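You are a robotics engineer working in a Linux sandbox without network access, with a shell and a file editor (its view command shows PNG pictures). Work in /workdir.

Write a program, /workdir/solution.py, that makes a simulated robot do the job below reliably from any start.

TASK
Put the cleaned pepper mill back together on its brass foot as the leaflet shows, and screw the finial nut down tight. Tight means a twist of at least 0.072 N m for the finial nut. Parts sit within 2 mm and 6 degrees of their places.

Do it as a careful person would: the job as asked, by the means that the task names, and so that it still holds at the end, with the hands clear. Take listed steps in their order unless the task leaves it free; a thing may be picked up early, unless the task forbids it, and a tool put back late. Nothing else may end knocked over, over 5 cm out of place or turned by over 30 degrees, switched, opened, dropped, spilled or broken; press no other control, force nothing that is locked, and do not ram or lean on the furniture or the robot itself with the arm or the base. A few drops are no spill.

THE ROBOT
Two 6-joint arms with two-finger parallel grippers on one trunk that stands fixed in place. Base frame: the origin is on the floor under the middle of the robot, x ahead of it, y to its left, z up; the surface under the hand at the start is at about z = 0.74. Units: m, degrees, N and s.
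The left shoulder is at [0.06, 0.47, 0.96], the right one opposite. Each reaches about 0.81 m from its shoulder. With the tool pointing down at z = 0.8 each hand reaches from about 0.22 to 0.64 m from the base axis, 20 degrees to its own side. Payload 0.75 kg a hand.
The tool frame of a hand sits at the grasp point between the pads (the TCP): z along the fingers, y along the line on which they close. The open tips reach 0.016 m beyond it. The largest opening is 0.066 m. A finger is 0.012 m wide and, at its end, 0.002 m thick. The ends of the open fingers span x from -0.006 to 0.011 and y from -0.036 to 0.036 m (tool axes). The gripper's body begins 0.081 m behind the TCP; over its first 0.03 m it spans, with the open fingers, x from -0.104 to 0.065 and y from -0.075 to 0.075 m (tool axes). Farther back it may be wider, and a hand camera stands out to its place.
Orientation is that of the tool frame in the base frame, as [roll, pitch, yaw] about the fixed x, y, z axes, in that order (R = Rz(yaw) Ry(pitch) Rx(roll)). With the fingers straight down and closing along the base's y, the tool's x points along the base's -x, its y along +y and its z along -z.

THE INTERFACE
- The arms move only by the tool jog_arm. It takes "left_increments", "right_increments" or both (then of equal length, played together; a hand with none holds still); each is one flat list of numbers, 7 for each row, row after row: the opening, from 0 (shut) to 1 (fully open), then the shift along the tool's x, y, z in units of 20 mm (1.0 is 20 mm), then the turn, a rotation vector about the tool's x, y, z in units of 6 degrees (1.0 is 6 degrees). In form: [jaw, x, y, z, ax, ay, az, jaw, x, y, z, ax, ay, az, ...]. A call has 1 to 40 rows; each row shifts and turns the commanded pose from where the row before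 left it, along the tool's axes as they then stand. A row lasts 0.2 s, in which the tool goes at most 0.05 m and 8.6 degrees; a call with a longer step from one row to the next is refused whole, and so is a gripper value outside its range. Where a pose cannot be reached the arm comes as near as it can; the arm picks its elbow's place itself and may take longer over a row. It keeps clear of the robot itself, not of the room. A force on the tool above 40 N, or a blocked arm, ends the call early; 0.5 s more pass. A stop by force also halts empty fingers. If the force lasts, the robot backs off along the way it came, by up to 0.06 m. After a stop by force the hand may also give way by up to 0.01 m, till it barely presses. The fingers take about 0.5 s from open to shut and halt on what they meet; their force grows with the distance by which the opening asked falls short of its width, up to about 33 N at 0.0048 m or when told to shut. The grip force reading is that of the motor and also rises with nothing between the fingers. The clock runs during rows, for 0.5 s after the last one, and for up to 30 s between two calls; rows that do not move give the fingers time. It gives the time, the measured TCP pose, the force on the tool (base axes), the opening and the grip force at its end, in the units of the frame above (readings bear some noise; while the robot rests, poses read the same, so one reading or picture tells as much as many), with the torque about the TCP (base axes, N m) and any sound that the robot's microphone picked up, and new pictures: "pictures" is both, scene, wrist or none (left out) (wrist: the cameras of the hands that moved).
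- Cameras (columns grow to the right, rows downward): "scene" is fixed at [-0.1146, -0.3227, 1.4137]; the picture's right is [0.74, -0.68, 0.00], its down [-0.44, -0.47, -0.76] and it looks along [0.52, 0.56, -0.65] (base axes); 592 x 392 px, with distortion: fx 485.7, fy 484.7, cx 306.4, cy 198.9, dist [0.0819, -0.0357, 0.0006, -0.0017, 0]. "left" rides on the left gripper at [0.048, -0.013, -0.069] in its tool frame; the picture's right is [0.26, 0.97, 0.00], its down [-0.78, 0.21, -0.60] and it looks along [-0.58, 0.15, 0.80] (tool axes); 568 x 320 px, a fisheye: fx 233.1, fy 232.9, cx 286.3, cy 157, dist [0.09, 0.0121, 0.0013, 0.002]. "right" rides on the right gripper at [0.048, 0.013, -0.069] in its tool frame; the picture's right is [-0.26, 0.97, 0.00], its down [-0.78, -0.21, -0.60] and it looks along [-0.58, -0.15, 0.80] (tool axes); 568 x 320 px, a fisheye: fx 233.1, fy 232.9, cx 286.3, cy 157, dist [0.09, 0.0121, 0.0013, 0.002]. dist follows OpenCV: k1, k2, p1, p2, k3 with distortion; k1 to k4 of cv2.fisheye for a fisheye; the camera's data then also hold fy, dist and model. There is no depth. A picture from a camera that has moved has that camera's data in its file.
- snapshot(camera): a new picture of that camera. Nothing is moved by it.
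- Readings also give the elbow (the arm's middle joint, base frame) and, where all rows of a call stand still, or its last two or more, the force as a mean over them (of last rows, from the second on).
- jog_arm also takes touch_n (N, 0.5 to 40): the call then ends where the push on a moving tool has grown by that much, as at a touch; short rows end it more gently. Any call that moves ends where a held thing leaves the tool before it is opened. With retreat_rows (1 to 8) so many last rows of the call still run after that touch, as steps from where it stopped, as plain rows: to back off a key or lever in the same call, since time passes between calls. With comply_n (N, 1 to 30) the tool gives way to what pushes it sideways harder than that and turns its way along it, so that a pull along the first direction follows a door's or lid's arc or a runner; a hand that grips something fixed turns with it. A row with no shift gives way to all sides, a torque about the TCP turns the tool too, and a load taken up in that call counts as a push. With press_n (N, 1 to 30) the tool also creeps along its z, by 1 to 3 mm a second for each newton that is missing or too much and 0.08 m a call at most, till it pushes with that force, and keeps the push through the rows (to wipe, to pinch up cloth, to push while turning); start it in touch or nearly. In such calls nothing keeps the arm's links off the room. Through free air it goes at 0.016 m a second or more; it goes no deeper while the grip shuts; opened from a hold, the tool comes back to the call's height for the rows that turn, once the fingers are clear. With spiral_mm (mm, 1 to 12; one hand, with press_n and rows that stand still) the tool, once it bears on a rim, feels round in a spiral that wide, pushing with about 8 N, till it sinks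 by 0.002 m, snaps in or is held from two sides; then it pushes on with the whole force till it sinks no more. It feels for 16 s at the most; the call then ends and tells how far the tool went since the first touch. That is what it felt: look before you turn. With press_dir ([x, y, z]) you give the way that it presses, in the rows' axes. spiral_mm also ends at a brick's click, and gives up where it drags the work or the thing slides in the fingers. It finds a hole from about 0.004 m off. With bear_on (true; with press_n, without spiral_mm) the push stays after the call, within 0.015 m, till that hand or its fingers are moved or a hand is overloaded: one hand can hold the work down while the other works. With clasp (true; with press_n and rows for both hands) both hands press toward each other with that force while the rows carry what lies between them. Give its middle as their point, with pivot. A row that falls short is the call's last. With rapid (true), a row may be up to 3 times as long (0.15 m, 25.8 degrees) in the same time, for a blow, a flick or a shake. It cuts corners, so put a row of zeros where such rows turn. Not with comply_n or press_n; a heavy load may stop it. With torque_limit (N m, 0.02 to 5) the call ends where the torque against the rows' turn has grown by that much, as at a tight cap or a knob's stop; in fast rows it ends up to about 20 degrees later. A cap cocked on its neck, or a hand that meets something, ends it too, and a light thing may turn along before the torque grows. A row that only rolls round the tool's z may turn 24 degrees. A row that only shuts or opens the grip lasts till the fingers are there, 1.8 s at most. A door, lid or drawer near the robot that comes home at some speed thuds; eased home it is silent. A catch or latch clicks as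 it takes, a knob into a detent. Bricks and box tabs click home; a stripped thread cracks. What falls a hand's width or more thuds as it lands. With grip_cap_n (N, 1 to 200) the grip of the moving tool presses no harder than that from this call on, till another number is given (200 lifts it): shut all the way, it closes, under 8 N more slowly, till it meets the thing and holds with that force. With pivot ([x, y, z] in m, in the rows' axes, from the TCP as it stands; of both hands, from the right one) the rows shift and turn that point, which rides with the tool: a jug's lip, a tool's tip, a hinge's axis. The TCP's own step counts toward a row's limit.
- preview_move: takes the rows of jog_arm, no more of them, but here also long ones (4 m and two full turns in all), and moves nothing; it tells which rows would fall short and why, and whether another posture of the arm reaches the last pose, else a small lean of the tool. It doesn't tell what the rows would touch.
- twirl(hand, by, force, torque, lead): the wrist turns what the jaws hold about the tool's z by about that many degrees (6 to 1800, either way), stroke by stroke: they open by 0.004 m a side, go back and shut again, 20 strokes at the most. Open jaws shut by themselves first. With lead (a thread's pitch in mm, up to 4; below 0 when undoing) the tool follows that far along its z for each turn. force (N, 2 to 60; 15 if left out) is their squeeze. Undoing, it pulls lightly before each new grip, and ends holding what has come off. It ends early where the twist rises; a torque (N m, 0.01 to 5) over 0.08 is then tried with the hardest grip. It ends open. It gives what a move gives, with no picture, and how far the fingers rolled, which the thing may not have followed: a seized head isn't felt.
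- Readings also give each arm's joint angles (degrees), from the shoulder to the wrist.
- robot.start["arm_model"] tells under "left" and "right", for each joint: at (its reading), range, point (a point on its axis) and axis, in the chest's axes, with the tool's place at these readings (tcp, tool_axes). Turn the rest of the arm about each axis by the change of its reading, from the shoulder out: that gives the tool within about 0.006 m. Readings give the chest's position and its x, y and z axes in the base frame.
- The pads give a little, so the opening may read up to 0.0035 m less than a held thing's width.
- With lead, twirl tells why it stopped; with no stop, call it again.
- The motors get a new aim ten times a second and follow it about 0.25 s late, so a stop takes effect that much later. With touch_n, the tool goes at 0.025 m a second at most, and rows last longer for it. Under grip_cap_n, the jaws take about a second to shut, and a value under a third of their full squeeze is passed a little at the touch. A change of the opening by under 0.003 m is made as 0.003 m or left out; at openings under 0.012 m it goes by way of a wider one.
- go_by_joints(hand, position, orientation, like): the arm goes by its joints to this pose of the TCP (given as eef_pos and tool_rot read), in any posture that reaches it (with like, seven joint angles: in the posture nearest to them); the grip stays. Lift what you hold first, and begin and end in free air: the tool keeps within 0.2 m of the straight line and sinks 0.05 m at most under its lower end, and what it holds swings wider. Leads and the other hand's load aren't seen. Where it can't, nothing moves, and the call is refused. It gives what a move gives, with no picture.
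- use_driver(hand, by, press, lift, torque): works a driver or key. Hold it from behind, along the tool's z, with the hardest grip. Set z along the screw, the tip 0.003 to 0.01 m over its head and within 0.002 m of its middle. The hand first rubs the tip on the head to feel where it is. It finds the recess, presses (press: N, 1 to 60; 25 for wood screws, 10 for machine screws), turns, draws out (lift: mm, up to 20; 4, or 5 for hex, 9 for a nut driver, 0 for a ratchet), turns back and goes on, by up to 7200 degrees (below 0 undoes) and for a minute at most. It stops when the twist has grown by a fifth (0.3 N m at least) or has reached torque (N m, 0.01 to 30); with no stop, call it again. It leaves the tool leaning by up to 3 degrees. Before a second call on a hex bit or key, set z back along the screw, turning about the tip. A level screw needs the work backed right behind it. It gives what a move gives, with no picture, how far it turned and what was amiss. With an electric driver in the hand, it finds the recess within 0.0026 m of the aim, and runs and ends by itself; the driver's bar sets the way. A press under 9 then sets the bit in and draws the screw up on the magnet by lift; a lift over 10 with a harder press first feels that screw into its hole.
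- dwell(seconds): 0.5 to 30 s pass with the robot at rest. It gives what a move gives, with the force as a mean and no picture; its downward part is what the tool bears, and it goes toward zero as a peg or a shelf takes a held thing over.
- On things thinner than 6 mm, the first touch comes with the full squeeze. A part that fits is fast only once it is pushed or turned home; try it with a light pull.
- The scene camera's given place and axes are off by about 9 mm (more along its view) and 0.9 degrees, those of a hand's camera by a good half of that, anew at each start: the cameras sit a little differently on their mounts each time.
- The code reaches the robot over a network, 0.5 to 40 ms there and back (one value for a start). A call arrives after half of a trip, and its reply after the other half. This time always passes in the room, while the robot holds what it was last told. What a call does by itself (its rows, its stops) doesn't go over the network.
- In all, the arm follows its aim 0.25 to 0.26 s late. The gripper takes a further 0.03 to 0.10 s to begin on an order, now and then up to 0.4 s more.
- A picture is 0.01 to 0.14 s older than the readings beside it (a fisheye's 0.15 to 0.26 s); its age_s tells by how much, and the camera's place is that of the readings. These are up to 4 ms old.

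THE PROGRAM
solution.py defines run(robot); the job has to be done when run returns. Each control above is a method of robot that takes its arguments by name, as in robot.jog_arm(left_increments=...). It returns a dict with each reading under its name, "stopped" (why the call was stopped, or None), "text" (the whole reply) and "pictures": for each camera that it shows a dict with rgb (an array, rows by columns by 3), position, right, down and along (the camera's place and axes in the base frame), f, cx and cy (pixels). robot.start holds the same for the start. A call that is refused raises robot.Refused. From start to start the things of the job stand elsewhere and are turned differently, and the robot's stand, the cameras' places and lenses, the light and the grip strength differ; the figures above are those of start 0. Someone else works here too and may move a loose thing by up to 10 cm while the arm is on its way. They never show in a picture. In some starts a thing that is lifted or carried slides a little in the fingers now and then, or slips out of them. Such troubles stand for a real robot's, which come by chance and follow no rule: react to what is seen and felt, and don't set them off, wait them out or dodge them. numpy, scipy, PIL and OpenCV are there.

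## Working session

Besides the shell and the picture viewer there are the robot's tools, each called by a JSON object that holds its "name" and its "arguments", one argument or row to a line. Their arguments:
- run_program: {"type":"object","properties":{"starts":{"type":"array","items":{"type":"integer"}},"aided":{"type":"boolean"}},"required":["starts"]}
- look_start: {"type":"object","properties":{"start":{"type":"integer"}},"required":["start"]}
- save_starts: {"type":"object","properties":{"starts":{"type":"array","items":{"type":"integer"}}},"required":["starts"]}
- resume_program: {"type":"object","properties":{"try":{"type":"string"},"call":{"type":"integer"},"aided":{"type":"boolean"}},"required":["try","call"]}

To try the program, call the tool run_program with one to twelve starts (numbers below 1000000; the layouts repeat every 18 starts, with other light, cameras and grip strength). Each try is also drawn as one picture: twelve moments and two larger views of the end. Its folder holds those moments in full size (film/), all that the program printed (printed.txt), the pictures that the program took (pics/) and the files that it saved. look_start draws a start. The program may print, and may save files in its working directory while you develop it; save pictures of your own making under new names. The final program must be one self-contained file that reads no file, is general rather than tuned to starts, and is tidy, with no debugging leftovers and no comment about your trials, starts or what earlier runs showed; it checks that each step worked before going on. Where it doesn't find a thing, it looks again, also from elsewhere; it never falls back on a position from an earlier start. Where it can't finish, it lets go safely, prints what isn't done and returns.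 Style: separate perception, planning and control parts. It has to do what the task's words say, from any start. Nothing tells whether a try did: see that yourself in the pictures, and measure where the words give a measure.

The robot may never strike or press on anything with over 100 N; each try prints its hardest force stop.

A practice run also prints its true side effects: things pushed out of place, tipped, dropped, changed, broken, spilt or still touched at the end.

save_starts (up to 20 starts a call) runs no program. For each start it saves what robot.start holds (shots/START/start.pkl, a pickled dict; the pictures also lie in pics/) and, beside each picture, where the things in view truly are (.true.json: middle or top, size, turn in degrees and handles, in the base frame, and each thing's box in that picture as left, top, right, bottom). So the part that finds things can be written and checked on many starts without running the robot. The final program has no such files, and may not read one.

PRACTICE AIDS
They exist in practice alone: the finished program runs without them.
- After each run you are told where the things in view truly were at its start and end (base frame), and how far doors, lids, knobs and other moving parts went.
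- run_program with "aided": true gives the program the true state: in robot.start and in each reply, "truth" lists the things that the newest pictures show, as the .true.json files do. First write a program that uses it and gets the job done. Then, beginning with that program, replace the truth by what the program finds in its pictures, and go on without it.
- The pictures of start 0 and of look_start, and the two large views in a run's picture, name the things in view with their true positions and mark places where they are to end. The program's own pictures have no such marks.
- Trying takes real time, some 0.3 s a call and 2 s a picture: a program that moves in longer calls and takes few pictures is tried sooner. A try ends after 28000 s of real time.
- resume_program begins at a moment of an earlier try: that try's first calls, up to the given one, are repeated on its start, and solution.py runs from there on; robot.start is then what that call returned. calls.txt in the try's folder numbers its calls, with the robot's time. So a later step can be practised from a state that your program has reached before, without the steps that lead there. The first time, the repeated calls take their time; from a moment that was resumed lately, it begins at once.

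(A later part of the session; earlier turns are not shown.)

View /workdir/v/m_scene0.png

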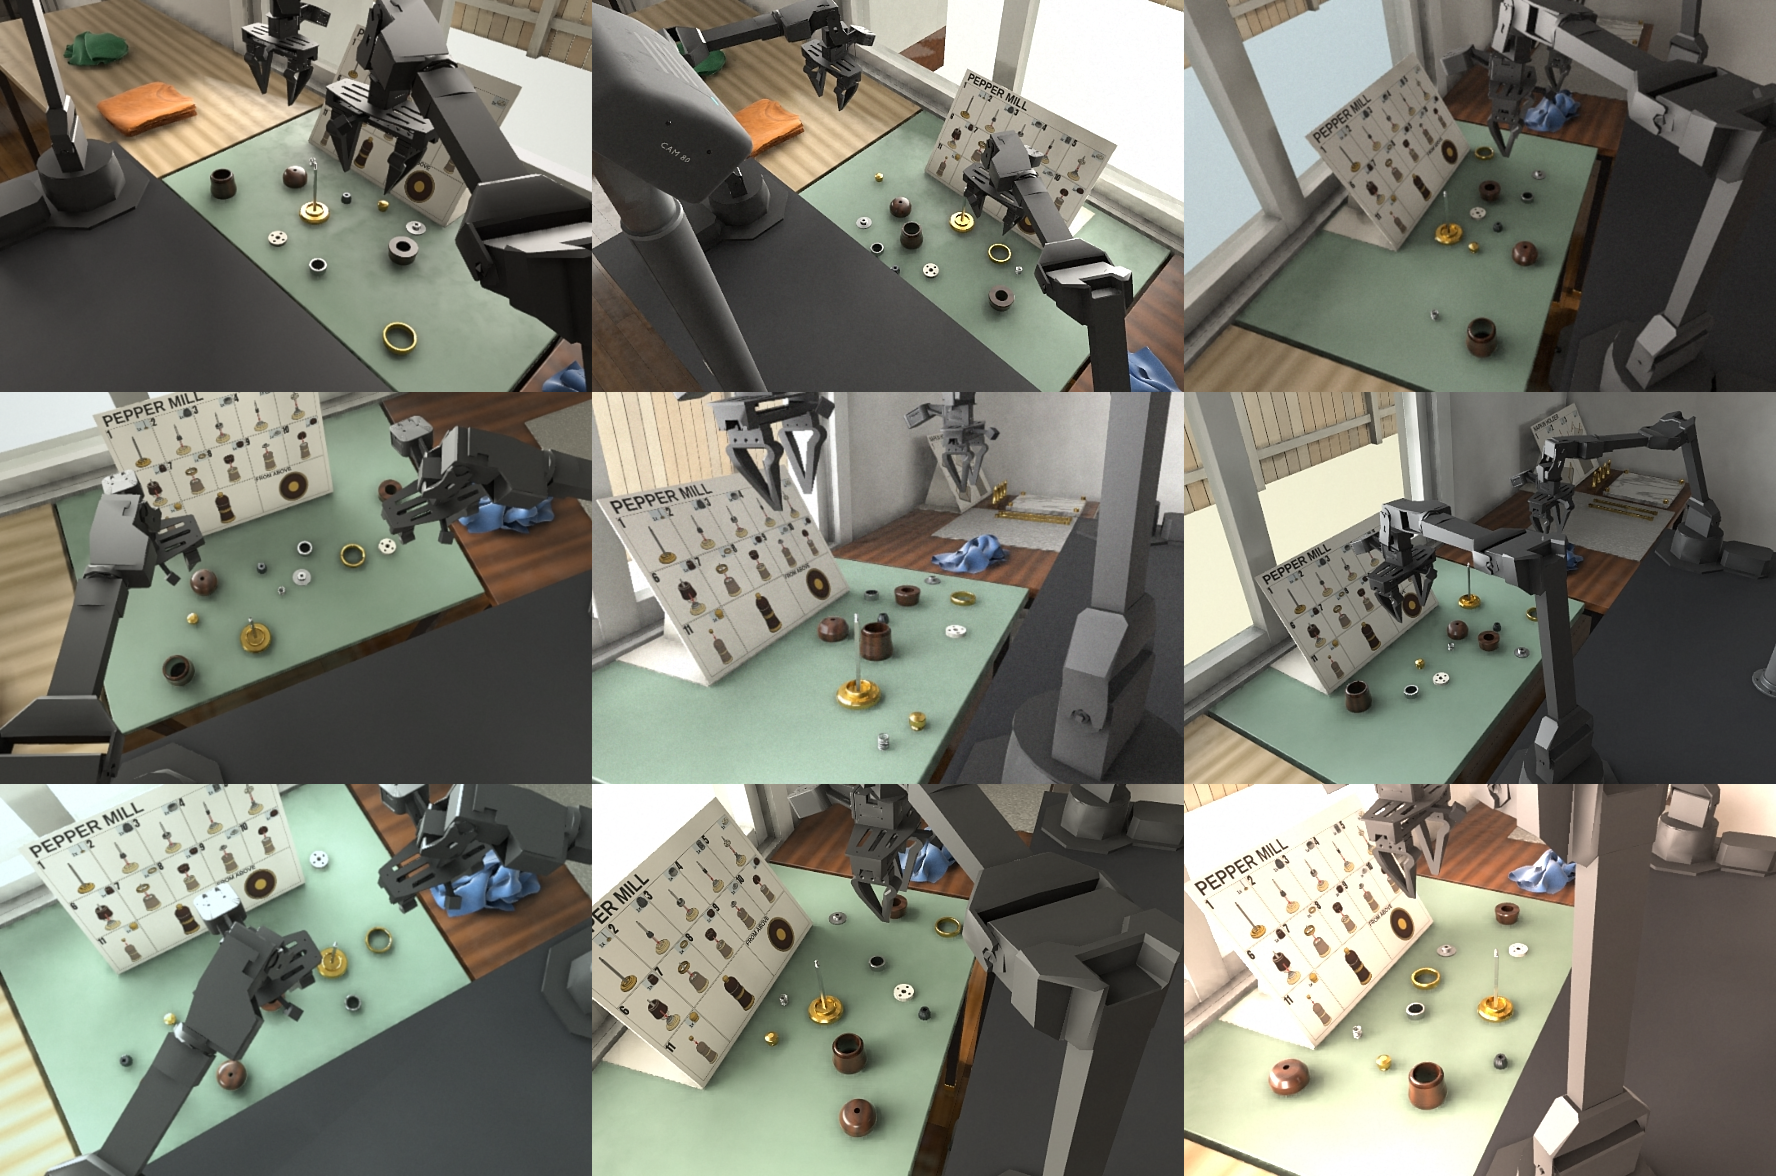

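View /workdir/v/m_scene1.png

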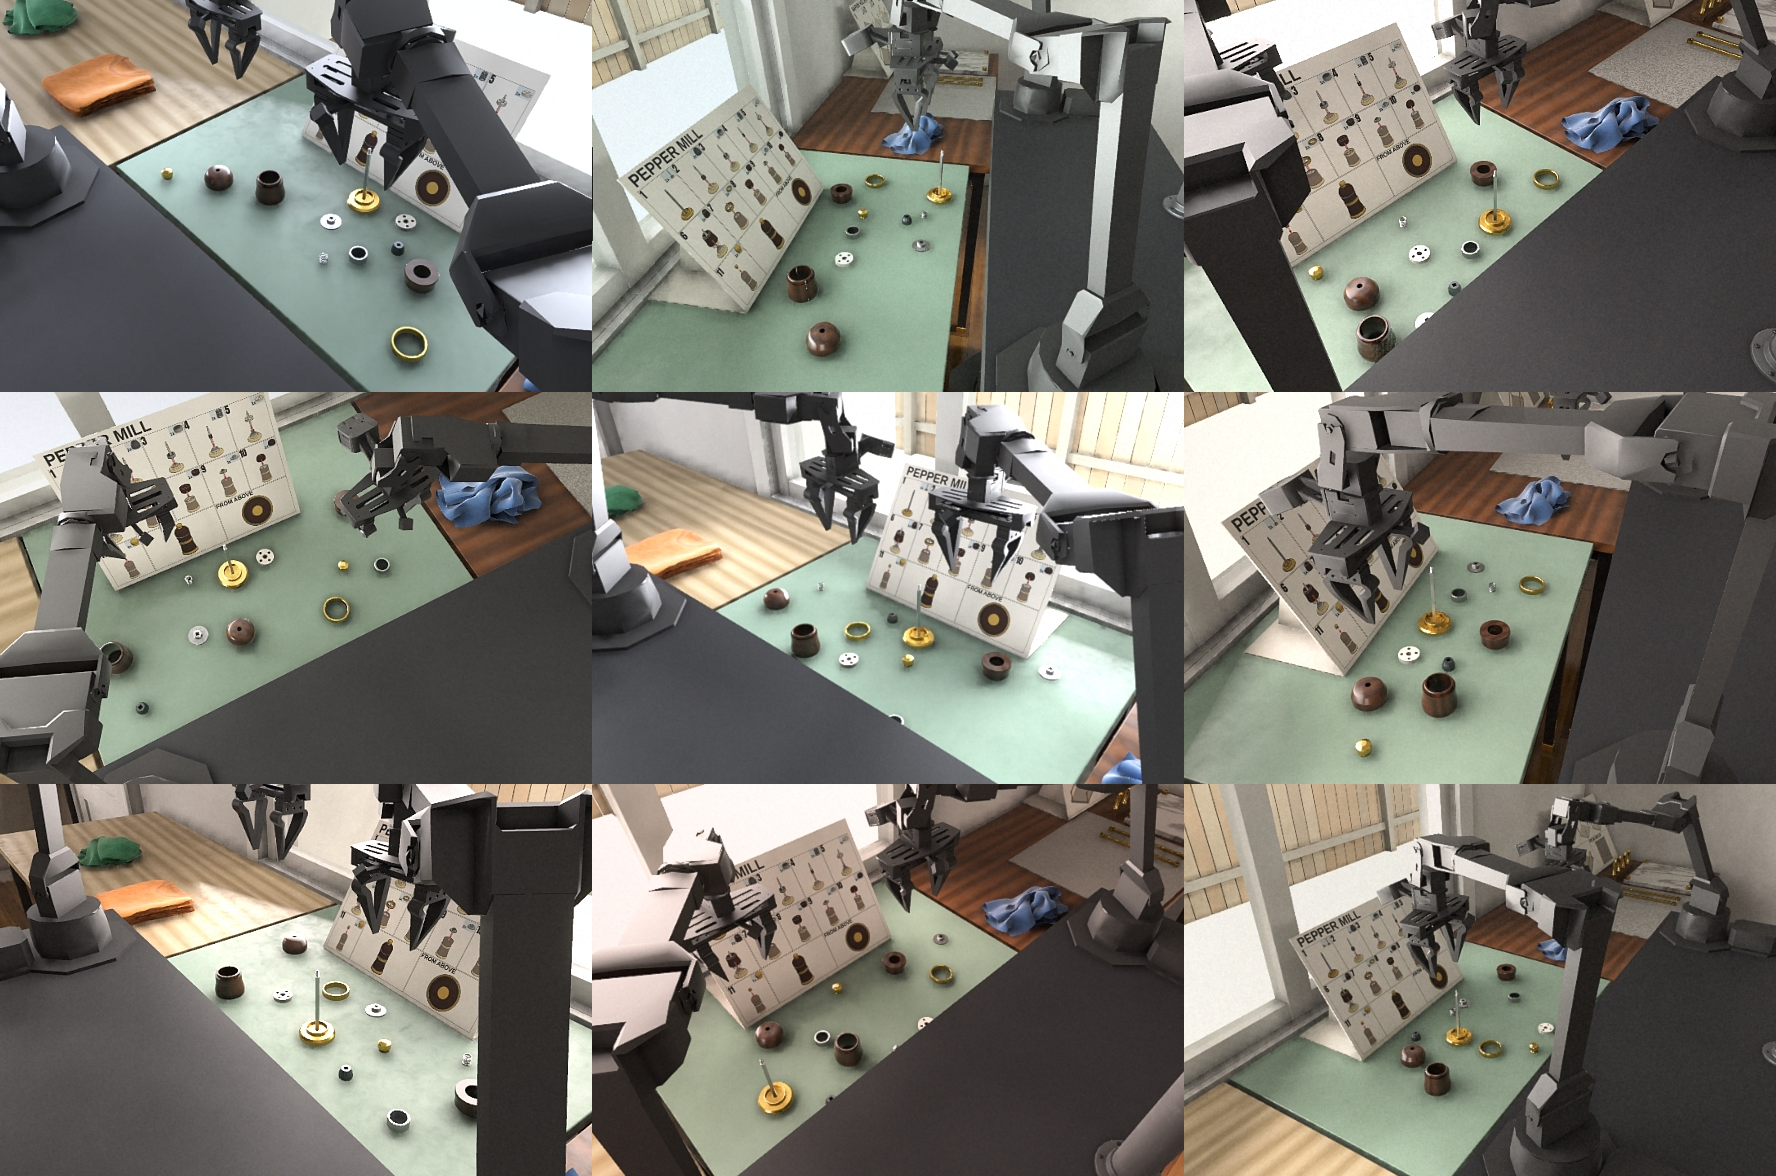

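View /workdir/v/m_left0.png

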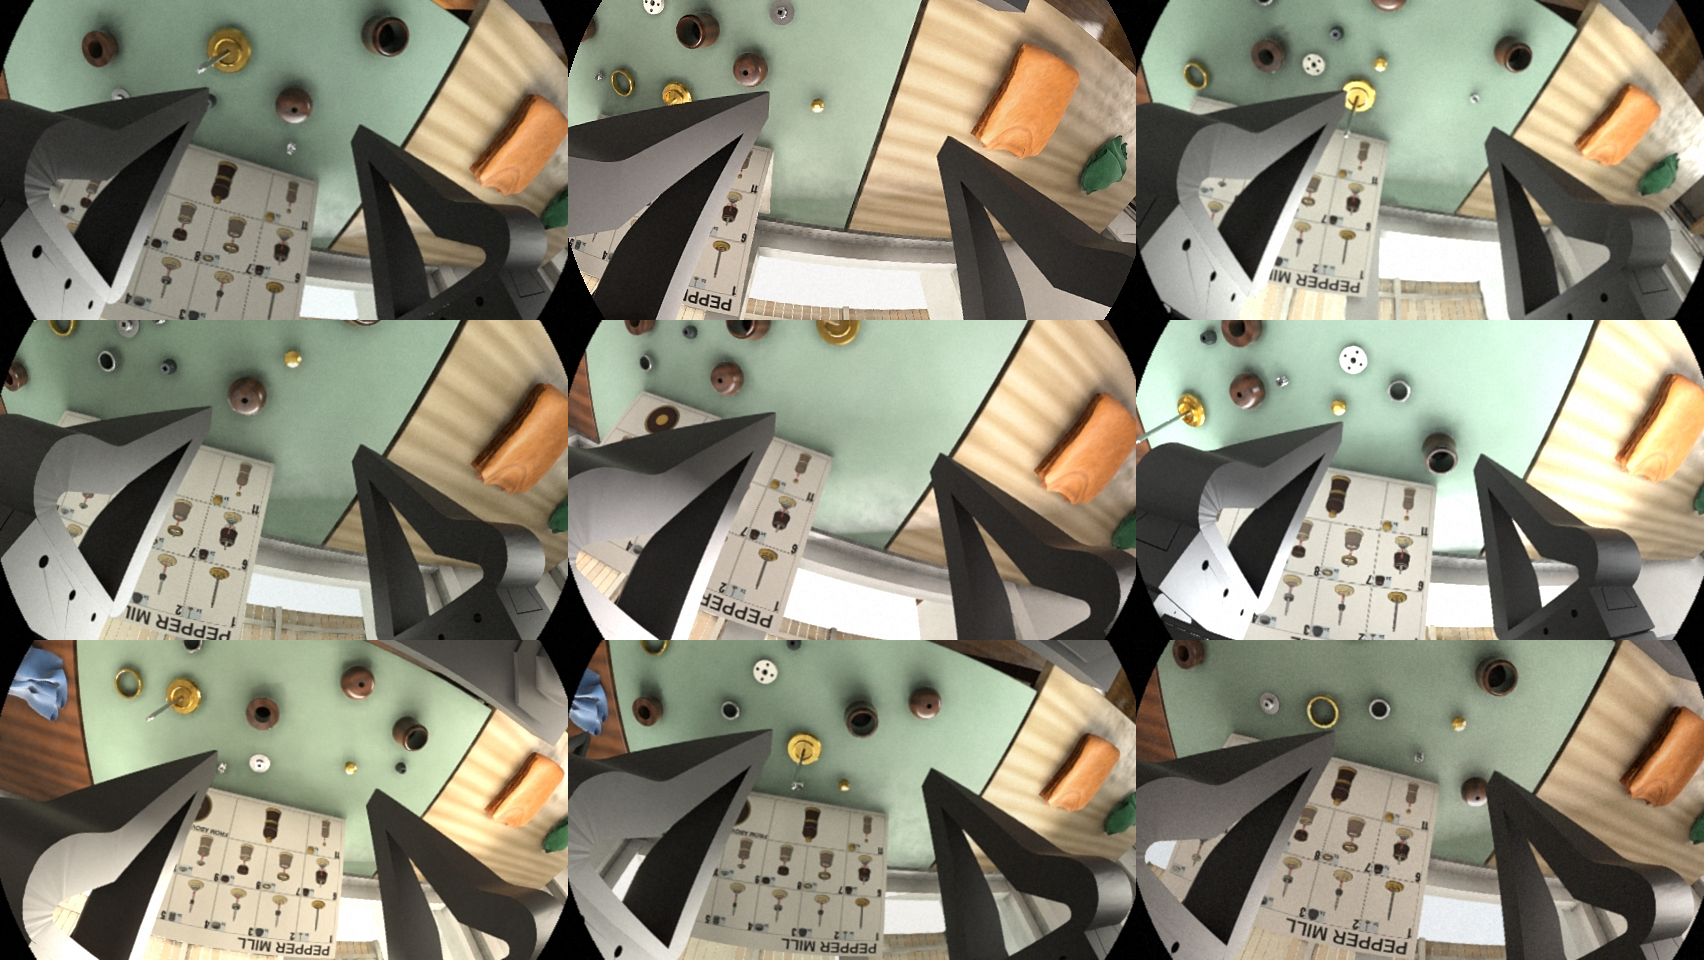

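```bash
cd /workdir && python3 -c "
import json,pickle,numpy as np
names=['mill foot','cone burr','ring burr','spring','shaft guide','tall barrel','brass band','short barrel','drive plate','mill head','finial nut','pepper mill leaflet']
for i in range(18):
    T={}
    for cam in ['scene','left','right']:
        for t in json.load(open(f'shots/{i}/pics/000_{cam}.true.json'))['things']: T[t['name']]=t
    s=pickle.load(open(f'shots/{i}/start.pkl','rb'))
    print(i,' '.join('%s(%.2f,%.2f)'%(n.replace('mill ','')[:5],*T[n]['centre'][:2]) if n in T else n+'?' for n in names), 'lyaw',T[names[-1]].get('yaw'), 'z0',T['mill foot'].get('foot_top_z'))
    for n in T:
        if n not in names or 'size' not in T[n] or T[n]['tilt']: print('    extra',T[n])
    print('    L',s['left_eef_pos'],s['left_tool_rot'],'R',s['right_eef_pos'],s['right_tool_rot'],'chest',s['chest position'], s['arm_model']['left']['point'][1], 'cam',s['pictures']['scene']['position'],s['pictures']['scene']['f'],s['pictures']['left']['f'])
"
```

```text
0 foot(0.41,0.21) cone (0.49,0.20) ring (0.31,0.10) sprin(0.53,0.35) shaft(0.30,0.21) tall (0.31,0.41) brass(0.30,-0.10) short(0.45,0.02) drive(0.53,0.05) head(0.45,0.33) finia(0.53,0.13) peppe(0.68,0.22) lyaw -91.0 z0 [0.74, 0.874]
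    L [0.3821, 0.2897, 1.0064] [179.5, -1.0, 179.9] R [0.2875, -0.0106, 1.0391] [-178.7, -0.6, -179.6] chest [-0.0, -0.0001, 0.96] [0.06, 0.47, 0.0] cam [-0.1146 -0.3227  1.4137] 485.7 233.1
1 foot(0.45,0.10) cone (0.22,0.12) ring (0.24,0.20) sprin(0.42,-0.09) shaft(0.28,0.06) tall (0.32,0.16) brass(0.43,-0.02) short(0.33,-0.10) drive(0.28,0.29) head(0.37,0.25) finia(0.41,0.37) peppe(0.61,0.09) lyaw -91.0 z0 [0.74, 0.874]
    L [0.2991, 0.3861, 1.07] [179.6, -0.9, -180.0] R [0.3496, -0.0312, 0.9537] [-178.9, -0.8, -179.5] chest [-0.0001, 0.0, 0.9601] [0.06, 0.47, 0.0] cam [-0.2832 -0.3975  1.7789] 524.5 233.1
2 foot(0.49,0.21) cone (0.40,0.15) ring (0.36,0.03) sprin(0.43,0.41) shaft(0.46,0.12) tall (0.33,0.43) brass(0.53,-0.11) short(0.45,0.05) drive(0.36,-0.08) head(0.31,0.21) finia(0.42,0.23) peppe(0.67,0.08) lyaw -90.0 z0 [0.74, 0.874]
    extra {'name': 'blue napkin', 'centre': [0.4, -0.411, 0.759], 'corners': [[0.328, -0.476, 0.741], [0.394, -0.519, 0.742], [0.497, -0.333, 0.745], [0.369, -0.293, 0.743]], 'top_z': 0.804, 'own_corners': [[0.316, -0.414, 0.75], [0.394, -0.519, 0.742], [0.442, -0.312, 0.76], [0.369, -0.293, 0.743]], 'lies_open': 0.21, 'box': [88, 63, 205, 149]}
    L [0.3403, 0.2437, 1.0624] [179.3, -0.9, 179.9] R [0.3359, -0.1069, 1.0083] [-179.0, -0.8, -179.8] chest [-0.0, -0.0001, 0.9599] [0.06, 0.47, 0.0] cam [0.1698 0.8092 1.4506] 426.1 233.1
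3 foot(0.31,0.23) cone (0.46,0.17) ring (0.46,0.07) sprin(0.39,0.15) shaft(0.40,-0.11) tall (0.30,0.40) brass(0.41,-0.03) short(0.52,-0.17) drive(0.41,0.10) head(0.47,0.29) finia(0.40,0.34) peppe(0.67,0.16) lyaw -90.0 z0 [0.74, 0.874]
    L [0.391, 0.3425, 1.0021] [179.5, -1.1, 179.8] R [0.2824, -0.0559, 1.0672] [-179.0, -0.8, -179.5] chest [0.0001, 0.0001, 0.96] [0.06, 0.47, 0.0] cam [0.0161 0.2609 1.7252] 497.5 233.1
4 foot(0.37,0.28) cone (0.45,0.04) ring (0.53,-0.05) sprin(0.29,0.36) shaft(0.31,0.03) tall (0.41,0.15) brass(0.34,-0.12) short(0.45,-0.07) drive(0.45,-0.20) head(0.51,0.13) finia(0.27,0.31) peppe(0.68,0.14) lyaw -89.0 z0 [0.74, 0.874]
    extra {'name': 'blue napkin', 'centre': [0.4, -0.411, 0.759], 'corners': [[0.328, -0.476, 0.741], [0.394, -0.519, 0.742], [0.497, -0.332, 0.745], [0.37, -0.293, 0.743]], 'top_z': 0.804, 'own_corners': [[0.316, -0.413, 0.75], [0.394, -0.519, 0.742], [0.442, -0.312, 0.76], [0.37, -0.293, 0.743]], 'lies_open': 0.21, 'box': [75, 82, 187, 164]}
    L [0.4202, 0.3488, 1.0475] [179.6, -1.1, -179.9] R [0.3417, -0.0851, 0.9969] [-179.0, -0.7, -179.6] chest [0.0002, 0.0, 0.9599] [0.06, 0.47, 0.0] cam [0.0691 0.7978 1.1434] 488.7 233.1
5 foot(0.56,-0.04) cone (0.43,0.03) ring (0.48,0.33) sprin(0.49,0.16) shaft(0.45,0.26) tall (0.56,0.41) brass(0.37,-0.08) short(0.42,0.10) drive(0.33,0.08) head(0.51,0.10) finia(0.52,0.25) peppe(0.73,0.22) lyaw -91.0 z0 [0.74, 0.874]
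    extra {'name': 'blue napkin', 'centre': [0.45, -0.361, 0.759], 'corners': [[0.378, -0.426, 0.741], [0.444, -0.469, 0.742], [0.547, -0.283, 0.745], [0.419, -0.243, 0.743]], 'top_z': 0.804, 'own_corners': [[0.366, -0.364, 0.75], [0.444, -0.469, 0.742], [0.492, -0.262, 0.76], [0.419, -0.243, 0.743]], 'lies_open': 0.21, 'box': [116, 129, 227, 197]}
    L [0.449, 0.3467, 1.0018] [179.7, -1.2, 179.8] R [0.3445, -0.0719, 1.0105] [-178.9, -0.7, -179.7] chest [-0.0, -0.0001, 0.96] [0.06, 0.47, 0.0] cam [-0.1114  0.9889  1.5903] 524.5 233.1
6 foot(0.35,-0.08) cone (0.37,0.35) ring (0.26,-0.08) sprin(0.47,0.01) shaft(0.56,-0.17) tall (0.29,0.32) brass(0.34,-0.19) short(0.34,0.06) drive(0.45,0.07) head(0.25,0.19) finia(0.40,0.25) peppe(0.63,0.09) lyaw -91.0 z0 [0.74, 0.874]
    extra {'name': 'blue napkin', 'centre': [0.35, -0.461, 0.759], 'corners': [[0.278, -0.526, 0.741], [0.344, -0.569, 0.742], [0.447, -0.383, 0.745], [0.319, -0.343, 0.743]], 'top_z': 0.804, 'own_corners': [[0.266, -0.464, 0.75], [0.344, -0.569, 0.742], [0.392, -0.362, 0.76], [0.319, -0.343, 0.743]], 'lies_open': 0.21, 'box': [116, 53, 225, 133]}
    L [0.279, 0.0779, 1.0776] [178.9, -0.6, 179.7] R [0.3037, -0.182, 1.0866] [-179.1, -0.6, -179.9] chest [-0.0001, -0.0001, 0.9599] [0.06, 0.47, 0.0] cam [0.1252 0.1117 1.7705] 524.5 233.1
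7 foot(0.46,0.13) cone (0.29,0.09) ring (0.41,-0.01) sprin(0.54,0.13) shaft(0.34,0.05) tall (0.38,0.22) brass(0.30,-0.15) short(0.43,-0.17) drive(0.54,-0.12) head(0.33,0.32) finia(0.52,0.22) peppe(0.68,0.13) lyaw -91.0 z0 [0.74, 0.874]
    extra {'name': 'blue napkin', 'centre': [0.4, -0.411, 0.759], 'corners': [[0.328, -0.476, 0.741], [0.394, -0.519, 0.742], [0.497, -0.332, 0.745], [0.37, -0.293, 0.743]], 'top_z': 0.804, 'own_corners': [[0.316, -0.413, 0.75], [0.394, -0.519, 0.742], [0.442, -0.312, 0.76], [0.37, -0.293, 0.743]], 'lies_open': 0.21, 'box': [56, 45, 200, 157]}
    L [0.3127, 0.1658, 1.0702] [179.1, -0.7, 179.8] R [0.3912, -0.1408, 0.9546] [-179.1, -0.9, -179.6] chest [0.0, -0.0, 0.9601] [0.06, 0.47, 0.0] cam [0.1605 0.6471 1.469 ] 515.7 233.1
8 foot(0.29,0.10) cone (0.24,0.22) ring (0.42,0.16) sprin(0.48,0.25) shaft(0.32,-0.09) tall (0.32,0.32) brass(0.45,0.07) short(0.38,-0.20) drive(0.45,-0.03) head(0.52,0.37) finia(0.41,0.29) peppe(0.62,0.09) lyaw -90.0 z0 [0.74, 0.874]
    L [0.3575, 0.2161, 1.0455] [179.2, -0.9, 179.8] R [0.2821, -0.0594, 1.0649] [-178.9, -0.7, -179.6] chest [-0.0001, -0.0, 0.9601] [0.06, 0.47, 0.0] cam [0.0482 0.7541 1.359 ] 524.5 233.1
9 foot(0.51,0.11) cone (0.46,-0.01) ring (0.40,0.03) sprin(0.35,0.06) shaft(0.53,0.02) tall (0.40,0.25) brass(0.33,-0.14) short(0.43,-0.08) drive(0.43,0.12) head(0.35,0.35) finia(0.29,0.43) peppe(0.67,0.14) lyaw -90.0 z0 [0.74, 0.874]
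    L [0.3766, 0.3169, 1.0122] [179.5, -1.0, 179.9] R [0.2814, -0.0614, 1.073] [-178.9, -0.7, -179.6] chest [0.0002, 0.0001, 0.9602] [0.06, 0.47, 0.0] cam [-0.0969 -0.3377  1.4387] 524.5 233.1
10 foot(0.29,-0.09) cone (0.36,0.03) ring (0.47,0.10) sprin(0.32,0.00) shaft(0.46,0.18) tall (0.51,0.28) brass(0.47,-0.12) short(0.53,-0.03) drive(0.31,0.11) head(0.43,0.38) finia(0.46,0.03) peppe(0.68,0.14) lyaw -90.0 z0 [0.74, 0.874]
    extra {'name': 'blue napkin', 'centre': [0.4, -0.411, 0.759], 'corners': [[0.328, -0.476, 0.741], [0.394, -0.519, 0.742], [0.497, -0.333, 0.745], [0.369, -0.293, 0.743]], 'top_z': 0.804, 'own_corners': [[0.316, -0.414, 0.75], [0.394, -0.519, 0.742], [0.442, -0.312, 0.76], [0.369, -0.293, 0.743]], 'lies_open': 0.21, 'box': [80, 90, 193, 169]}
    L [0.3224, 0.1456, 1.0623] [179.1, -0.9, 179.8] R [0.3375, -0.1023, 1.0038] [-179.0, -0.8, -179.7] chest [-0.0001, -0.0, 0.96] [0.06, 0.47, 0.0] cam [0.2115 0.8216 1.3595] 442.6 233.1
11 foot(0.29,0.01) cone (0.24,0.17) ring (0.28,0.10) sprin(0.42,0.13) shaft(0.34,0.16) tall (0.25,0.32) brass(0.30,-0.15) short(0.40,-0.07) drive(0.22,0.25) head(0.34,0.28) finia(0.43,0.31) peppe(0.57,0.14) lyaw -90.0 z0 [0.74, 0.874]
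    extra {'name': 'blue napkin', 'centre': [0.3, -0.411, 0.759], 'corners': [[0.228, -0.476, 0.741], [0.294, -0.519, 0.742], [0.397, -0.333, 0.745], [0.269, -0.293, 0.743]], 'top_z': 0.804, 'own_corners': [[0.216, -0.414, 0.75], [0.294, -0.519, 0.742], [0.342, -0.312, 0.76], [0.269, -0.293, 0.743]], 'lies_open': 0.21, 'box': [7, 43, 128, 151]}
    L [0.4064, 0.3394, 1.0643] [179.6, -1.1, -180.0] R [0.3496, -0.0347, 0.9536] [-178.9, -0.7, -179.6] chest [-0.0001, -0.0003, 0.9601] [0.06, 0.47, 0.0] cam [-0.1702  0.5195  1.4533] 515.0 233.1
12 foot(0.44,0.18) cone (0.26,0.45) ring (0.31,-0.10) sprin(0.47,0.27) shaft(0.44,0.11) tall (0.37,0.45) brass(0.27,0.03) short(0.47,-0.11) drive(0.35,0.30) head(0.31,0.22) finia(0.35,-0.03) peppe(0.61,0.20) lyaw -91.0 z0 [0.74, 0.874]
    L [0.4357, 0.3092, 0.9967] [179.5, -1.1, 179.9] R [0.2839, -0.0498, 1.0304] [-178.9, -0.7, -179.5] chest [0.0001, 0.0, 0.9601] [0.06, 0.47, 0.0] cam [-0.0353  0.2635  1.7337] 524.5 233.1
13 foot(0.44,0.08) cone (0.46,0.16) ring (0.23,-0.04) sprin(0.45,0.37) shaft(0.30,0.14) tall (0.28,0.23) brass(0.38,0.19) short(0.46,-0.10) drive(0.52,-0.17) head(0.35,0.41) finia(0.37,0.05) peppe(0.62,0.09) lyaw -90.0 z0 [0.74, 0.874]
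    extra {'name': 'blue napkin', 'centre': [0.35, -0.461, 0.759], 'corners': [[0.278, -0.526, 0.741], [0.344, -0.569, 0.742], [0.447, -0.383, 0.745], [0.319, -0.343, 0.743]], 'top_z': 0.804, 'own_corners': [[0.266, -0.464, 0.75], [0.344, -0.569, 0.742], [0.392, -0.362, 0.76], [0.319, -0.343, 0.743]], 'lies_open': 0.21, 'box': [72, 64, 178, 151]}
    L [0.3191, 0.153, 1.02] [179.1, -0.8, 179.8] R [0.3417, -0.0863, 1.0219] [-179.0, -0.8, -179.6] chest [0.0002, 0.0001, 0.9601] [0.06, 0.47, 0.0] cam [-0.2436 -0.4369  1.4097] 524.5 233.1
14 foot(0.47,0.14) cone (0.41,0.23) ring (0.46,0.05) sprin(0.40,-0.00) shaft(0.48,0.23) tall (0.39,0.32) brass(0.33,-0.04) short(0.35,0.15) drive(0.46,-0.07) head(0.50,0.34) finia(0.46,0.43) peppe(0.66,0.10) lyaw -90.0 z0 [0.74, 0.874]
    L [0.4146, 0.4053, 1.0154] [179.7, -1.2, -180.0] R [0.2855, -0.035, 1.0525] [-178.9, -0.6, -179.6] chest [-0.0002, -0.0002, 0.96] [0.06, 0.47, 0.0] cam [0.1489 0.8126 1.3638] 524.5 233.1
15 foot(0.33,0.07) cone (0.30,-0.04) ring (0.30,-0.16) sprin(0.48,-0.14) shaft(0.35,0.20) tall (0.28,0.29) brass(0.44,0.15) short(0.41,-0.20) drive(0.47,0.06) head(0.49,0.35) finia(0.40,-0.03) peppe(0.63,0.10) lyaw -91.0 z0 [0.74, 0.874]
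    extra {'name': 'blue napkin', 'centre': [0.35, -0.461, 0.759], 'corners': [[0.278, -0.526, 0.741], [0.344, -0.569, 0.742], [0.447, -0.382, 0.745], [0.32, -0.343, 0.743]], 'top_z': 0.804, 'own_corners': [[0.266, -0.463, 0.75], [0.344, -0.569, 0.742], [0.392, -0.362, 0.76], [0.32, -0.343, 0.743]], 'lies_open': 0.21, 'box': [49, 54, 160, 147]}
    L [0.3146, 0.1624, 1.0628] [179.1, -0.8, 179.8] R [0.3429, -0.0806, 1.0053] [-179.0, -0.8, -179.6] chest [0.0001, 0.0, 0.96] [0.06, 0.47, 0.0] cam [-0.1185 -0.5218  1.3155] 524.5 233.1
16 foot(0.30,0.29) cone (0.22,0.22) ring (0.34,0.15) sprin(0.22,0.06) shaft(0.22,-0.03) tall (0.28,0.13) brass(0.30,-0.16) short(0.40,-0.10) drive(0.39,-0.26) head(0.42,0.22) finia(0.43,0.04) peppe(0.57,0.04) lyaw -90.0 z0 [0.74, 0.874]
    L [0.3807, 0.2412, 1.0079] [179.4, -1.1, 180.0] R [0.2826, -0.0581, 1.039] [-179.0, -0.7, -179.5] chest [0.0, 0.0, 0.96] [0.06, 0.47, 0.0] cam [-0.1518  0.4163  1.5174] 455.6 233.1
17 foot(0.44,0.18) cone (0.53,0.23) ring (0.41,-0.04) sprin(0.51,0.10) shaft(0.28,0.04) tall (0.38,0.34) brass(0.35,0.18) short(0.49,-0.13) drive(0.52,0.05) head(0.48,0.30) finia(0.27,0.13) peppe(0.68,0.15) lyaw -88.0 z0 [0.74, 0.874]
    L [0.3533, 0.336, 1.0447] [179.5, -0.9, 179.9] R [0.2871, -0.0227, 1.0444] [-178.9, -0.6, -179.5] chest [0.0001, 0.0001, 0.9601] [0.06, 0.47, 0.0] cam [-0.1477  0.9819  1.4794] 524.5 233.1
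```

```bash
cd /workdir && python3 -c "
import json,pickle,numpy as np
from scipy.spatial.transform import Rotation as Ro
np.set_printoptions(precision=3,suppress=True,linewidth=200)
for i in range(18):
    s=pickle.load(open(f'shots/{i}/start.pkl','rb'))
    for h in ['left','right']:
        R=Ro.from_euler('xyz',s[h+'_tool_rot'],degrees=True).as_matrix();p=np.array(s[h+'_eef_pos']);c=s['pictures'][h]
        print(i,h,R.T@(c['position']-p),R.T@c['right'],R.T@c['down'],R.T@c['along'],c['f'],c['fy'],c['cx'],c['cy'],c['dist'])
"
python3 -c "
import cv2
im=cv2.imread('/workdir/shots/4/pics/000_scene.png')[70:300,0:270]
a=cv2.resize(im,None,fx=4,fy=4,interpolation=cv2.INTER_CUBIC)
cv2.imwrite('/workdir/v/a.png',a)"
```

```text
0 left [ 0.048 -0.013 -0.069] [ 0.257  0.966 -0.001] [-0.776  0.206 -0.596] [-0.576  0.154  0.803] 233.1 232.9 286.3 157.0 [0.09  0.012 0.001 0.002]
0 right [ 0.048  0.013 -0.069] [-0.256  0.967 -0.001] [-0.776 -0.206 -0.596] [-0.576 -0.152  0.803] 233.1 232.9 286.3 157.0 [0.09  0.012 0.001 0.002]
1 left [ 0.048 -0.013 -0.07 ] [ 0.256  0.967 -0.   ] [-0.775  0.205 -0.598] [-0.578  0.153  0.802] 233.1 232.9 286.3 157.0 [0.09  0.012 0.001 0.002]
1 right [ 0.048  0.013 -0.069] [-0.257  0.966 -0.001] [-0.775 -0.207 -0.597] [-0.577 -0.153  0.802] 233.1 232.9 286.3 157.0 [0.09  0.012 0.001 0.002]
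2 left [ 0.048 -0.012 -0.07 ] [0.257 0.966 0.   ] [-0.775  0.206 -0.597] [-0.577  0.153  0.802] 233.1 232.9 286.3 157.0 [0.09  0.012 0.001 0.002]
2 right [ 0.048  0.013 -0.069] [-0.255  0.967 -0.001] [-0.776 -0.205 -0.596] [-0.577 -0.151  0.803] 233.1 232.9 286.3 157.0 [0.09  0.012 0.001 0.002]
3 left [ 0.048 -0.012 -0.07 ] [0.256 0.967 0.002] [-0.776  0.207 -0.596] [-0.577  0.152  0.803] 233.1 232.9 286.3 157.0 [0.09  0.012 0.001 0.002]
3 right [ 0.047  0.012 -0.069] [-0.257  0.966  0.001] [-0.775 -0.205 -0.598] [-0.577 -0.154  0.802] 233.1 232.9 286.3 157.0 [0.09  0.012 0.001 0.002]
4 left [ 0.048 -0.013 -0.07 ] [0.255 0.967 0.001] [-0.775  0.205 -0.597] [-0.578  0.152  0.802] 233.1 232.9 286.3 157.0 [0.09  0.012 0.001 0.002]
4 right [ 0.048  0.012 -0.069] [-0.255  0.967  0.001] [-0.776 -0.205 -0.597] [-0.577 -0.153  0.802] 233.1 232.9 286.3 157.0 [0.09  0.012 0.001 0.002]
5 left [ 0.048 -0.012 -0.07 ] [0.258 0.966 0.002] [-0.776  0.208 -0.596] [-0.576  0.152  0.803] 233.1 232.9 286.3 157.0 [0.09  0.012 0.001 0.002]
5 right [ 0.047  0.013 -0.069] [-0.254  0.967  0.003] [-0.776 -0.203 -0.597] [-0.577 -0.154  0.802] 233.1 232.9 286.3 157.0 [0.09  0.012 0.001 0.002]
6 left [ 0.048 -0.013 -0.07 ] [ 0.258  0.966 -0.   ] [-0.775  0.207 -0.598] [-0.578  0.154  0.802] 233.1 232.9 286.3 157.0 [0.09  0.012 0.001 0.002]
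6 right [ 0.048  0.012 -0.069] [-0.256  0.967 -0.001] [-0.774 -0.206 -0.598] [-0.579 -0.152  0.801] 233.1 232.9 286.3 157.0 [0.09  0.012 0.001 0.002]
7 left [ 0.047 -0.013 -0.07 ] [0.257 0.966 0.   ] [-0.776  0.207 -0.596] [-0.576  0.153  0.803] 233.1 232.9 286.3 157.0 [0.09  0.012 0.001 0.002]
7 right [ 0.047  0.013 -0.069] [-0.256  0.967  0.002] [-0.776 -0.204 -0.597] [-0.577 -0.154  0.802] 233.1 232.9 286.3 157.0 [0.09  0.012 0.001 0.002]
8 left [ 0.048 -0.012 -0.069] [ 0.257  0.967 -0.   ] [-0.776  0.206 -0.596] [-0.576  0.153  0.803] 233.1 232.9 286.3 157.0 [0.09  0.012 0.001 0.002]
8 right [ 0.047  0.013 -0.069] [-0.255  0.967  0.   ] [-0.775 -0.205 -0.597] [-0.578 -0.152  0.802] 233.1 232.9 286.3 157.0 [0.09  0.012 0.001 0.002]
9 left [ 0.048 -0.012 -0.07 ] [0.257 0.966 0.001] [-0.776  0.207 -0.596] [-0.577  0.152  0.803] 233.1 232.9 286.3 157.0 [0.09  0.012 0.001 0.002]
9 right [ 0.047  0.013 -0.069] [-0.256  0.967  0.001] [-0.775 -0.204 -0.598] [-0.578 -0.154  0.802] 233.1 232.9 286.3 157.0 [0.09  0.012 0.001 0.002]
10 left [ 0.048 -0.012 -0.07 ] [ 0.257  0.966 -0.   ] [-0.775  0.207 -0.597] [-0.577  0.154  0.802] 233.1 232.9 286.3 157.0 [0.09  0.012 0.001 0.002]
10 right [ 0.048  0.013 -0.069] [-0.255  0.967  0.001] [-0.776 -0.204 -0.597] [-0.577 -0.153  0.802] 233.1 232.9 286.3 157.0 [0.09  0.012 0.001 0.002]
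11 left [ 0.047 -0.013 -0.07 ] [0.255 0.967 0.   ] [-0.777  0.205 -0.596] [-0.576  0.151  0.803] 233.1 232.9 286.3 157.0 [0.09  0.012 0.001 0.002]
11 right [ 0.048  0.012 -0.07 ] [-0.257  0.966 -0.   ] [-0.776 -0.206 -0.596] [-0.576 -0.153  0.803] 233.1 232.9 286.3 157.0 [0.09  0.012 0.001 0.002]
12 left [ 0.048 -0.013 -0.07 ] [ 0.257  0.966 -0.001] [-0.776  0.206 -0.597] [-0.577  0.154  0.802] 233.1 232.9 286.3 157.0 [0.09  0.012 0.001 0.002]
12 right [ 0.048  0.013 -0.069] [-0.257  0.967 -0.   ] [-0.776 -0.206 -0.596] [-0.576 -0.152  0.803] 233.1 232.9 286.3 157.0 [0.09  0.012 0.001 0.002]
13 left [ 0.047 -0.012 -0.07 ] [0.258 0.966 0.   ] [-0.775  0.207 -0.597] [-0.577  0.154  0.802] 233.1 232.9 286.3 157.0 [0.09  0.012 0.001 0.002]
13 right [ 0.048  0.013 -0.069] [-0.255  0.967  0.   ] [-0.775 -0.205 -0.597] [-0.578 -0.152  0.802] 233.1 232.9 286.3 157.0 [0.09  0.012 0.001 0.002]
14 left [ 0.048 -0.013 -0.07 ] [0.256 0.967 0.   ] [-0.775  0.206 -0.598] [-0.578  0.153  0.802] 233.1 232.9 286.3 157.0 [0.09  0.012 0.001 0.002]
14 right [ 0.047  0.013 -0.069] [-0.256  0.967 -0.001] [-0.775 -0.206 -0.597] [-0.577 -0.152  0.802] 233.1 232.9 286.3 157.0 [0.09  0.012 0.001 0.002]
15 left [ 0.048 -0.013 -0.07 ] [0.256 0.967 0.001] [-0.774  0.206 -0.598] [-0.578  0.153  0.801] 233.1 232.9 286.3 157.0 [0.09  0.012 0.001 0.002]
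15 right [ 0.048  0.012 -0.069] [-0.256  0.967 -0.   ] [-0.775 -0.205 -0.598] [-0.578 -0.153  0.802] 233.1 232.9 286.3 157.0 [0.09  0.012 0.001 0.002]
16 left [ 0.048 -0.013 -0.07 ] [ 0.255  0.967 -0.001] [-0.776  0.204 -0.598] [-0.577  0.153  0.802] 233.1 232.9 286.3 157.0 [0.09  0.012 0.001 0.002]
16 right [ 0.048  0.013 -0.069] [-0.257  0.966 -0.001] [-0.776 -0.207 -0.596] [-0.576 -0.152  0.803] 233.1 232.9 286.3 157.0 [0.09  0.012 0.001 0.002]
17 left [ 0.047 -0.012 -0.07 ] [0.255 0.967 0.   ] [-0.775  0.205 -0.597] [-0.577  0.152  0.802] 233.1 232.9 286.3 157.0 [0.09  0.012 0.001 0.002]
17 right [ 0.047  0.013 -0.069] [-0.256  0.967 -0.   ] [-0.775 -0.206 -0.598] [-0.578 -0.153  0.802] 233.1 232.9 286.3 157.0 [0.09  0.012 0.001 0.002]
```

View /workdir/v/a.png

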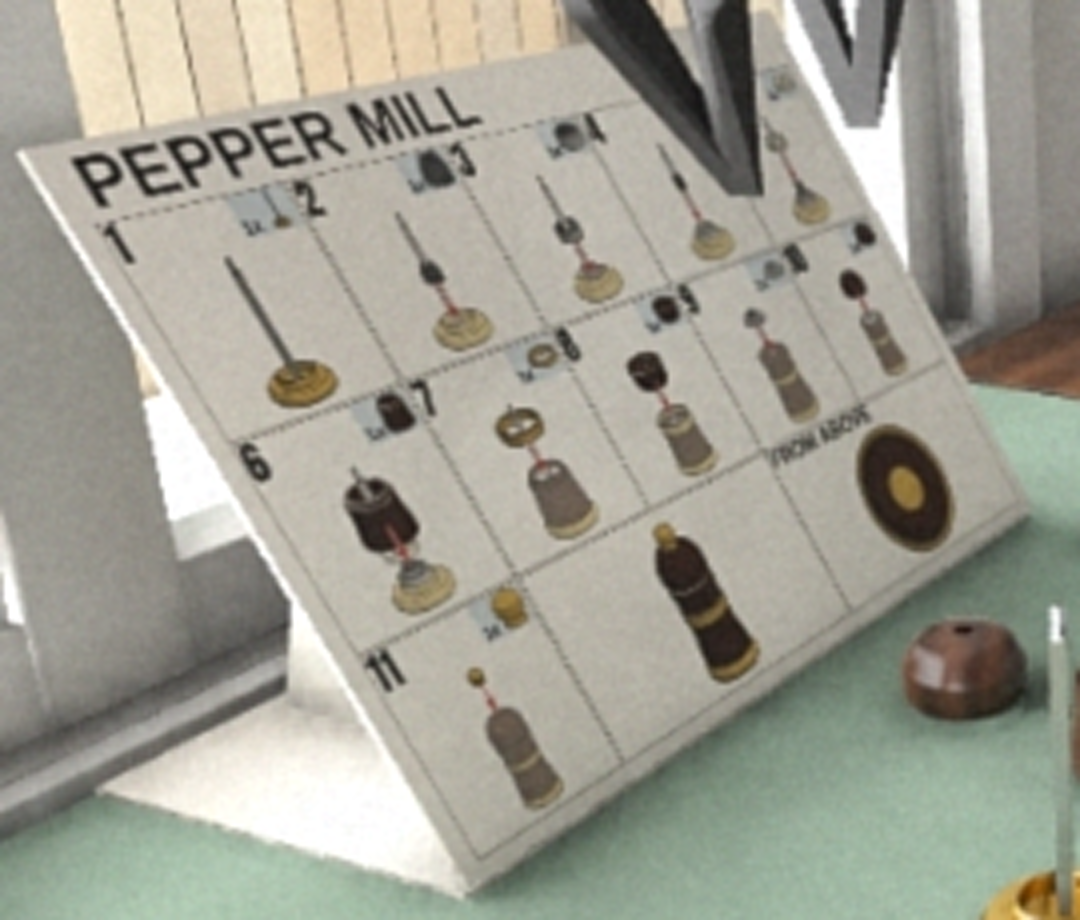

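```bash
mkdir -p /workdir/dev && cd /workdir && cat > solution.py <<'EOF'
import numpy as np, pickle, os, time
from scipy.spatial.transform import Rotation as Ro
np.set_printoptions(precision=4,suppress=True,linewidth=200)
DOWN=np.diag([-1.,1,-1])
def pose(r,h): return np.array(r[h+'_eef_pos']),Ro.from_euler('xyz',r[h+'_tool_rot'],degrees=True).as_matrix()
def rows(p0,R0,p1,R1,jaw,step=0.04,ang=8):
    rv=Ro.from_matrix(R0.T@R1).as_rotvec()
    n=int(max(1,np.ceil(np.linalg.norm(p1-p0)/step),np.ceil(np.degrees(np.linalg.norm(rv))/ang)))
    out=[];R=R0
    for i in range(n):
        out+=[jaw,*(R.T@(p1-p0)/n/0.02),*(np.degrees(rv)/n/6)]
        R=R@Ro.from_rotvec(rv/n).as_matrix()
    return [float(x) for x in out]
def run(robot):
    print(os.getcwd(), [a for a in dir(robot) if not a.startswith('_')])
    r=robot.start
    T={t['name']:t for t in r['truth']} if isinstance(r['truth'],list) else r['truth']
    print(r['truth'])
    log=[]
    def go(p1,R1,jaw=1,pic='none'):
        nonlocal r
        p,R=pose(r,'left')
        r=robot.jog_arm(left_increments=rows(p,R,np.array(p1),R1,jaw),pictures=pic)
        p,R=pose(r,'left')
        print('t',r['time'],'err',(p-p1)*1000,Ro.from_matrix(R@R1.T).as_rotvec(degrees=True),r['left_ft_force'],r['stopped'])
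        log.append(r)
    go([0.35,0.3,1.0],DOWN)
    print(r['text']);print(r.keys())
    for k in range(3):
        r=robot.jog_arm(left_increments=[1,0,0,0,0,0,0]);print(r['time'],r['left_eef_pos'],r['left_tool_rot'])
    for k in range(6):
        r=robot.jog_arm(left_increments=[1,0,0.05,0,0,0,0]);print('y+1mm',r['time'],r['left_eef_pos'],r['left_tool_rot'])
    for k in range(6):
        r=robot.jog_arm(left_increments=[1,0,-0.05,0,0,0,0]);print('y-1mm',r['time'],r['left_eef_pos'],r['left_tool_rot'])
    for k in range(6):
        r=robot.jog_arm(left_increments=[1,0,0,0.05,0,0,0]);print('z+1mm',r['time'],r['left_eef_pos'],r['left_tool_rot'])
    for k in range(6):
        r=robot.jog_arm(left_increments=[1,0.05,0,0,0,0,0]);print('x+1mm',r['time'],r['left_eef_pos'],r['left_tool_rot'])
    for j in (1,0.75,0.5,0.25,0,1):
        r=robot.jog_arm(left_increments=[j,0,0,0,0,0,0],pictures='wrist');print('jaw',j,r['time'],r['left_finger_gap'],r['left_grip_force']);log.append(r)
    Rp=Ro.from_euler('y',-30,degrees=True).as_matrix()@DOWN
    for y in (0.33,0.22,0.11):
        go([0.56,y,0.93],Rp,1,'wrist')
        go([0.53,y,0.87],Rp,1,'wrist')
    go([0.4,0.2,0.95],DOWN)
    for n in ['cone burr','ring burr','spring','shaft guide','tall barrel','mill head','finial nut']:
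        c=np.array({'cone burr':[0.49,0.203],'ring burr':[0.307,0.099],'spring':[0.526,0.352],'shaft guide':[0.301,0.209],'tall barrel':[0.31,0.408],'mill head':[0.452,0.33],'finial nut':[0.528,0.132]}[n])
        go([*c,0.94],DOWN)
        go([*c,0.84],DOWN,1,'wrist')
        go([*c,0.94],DOWN)
    go([0.406,0.215,0.92],DOWN,1,'both')
    pickle.dump(log,open('log.pkl','wb'))
EOF
```

```text
(no output)
```

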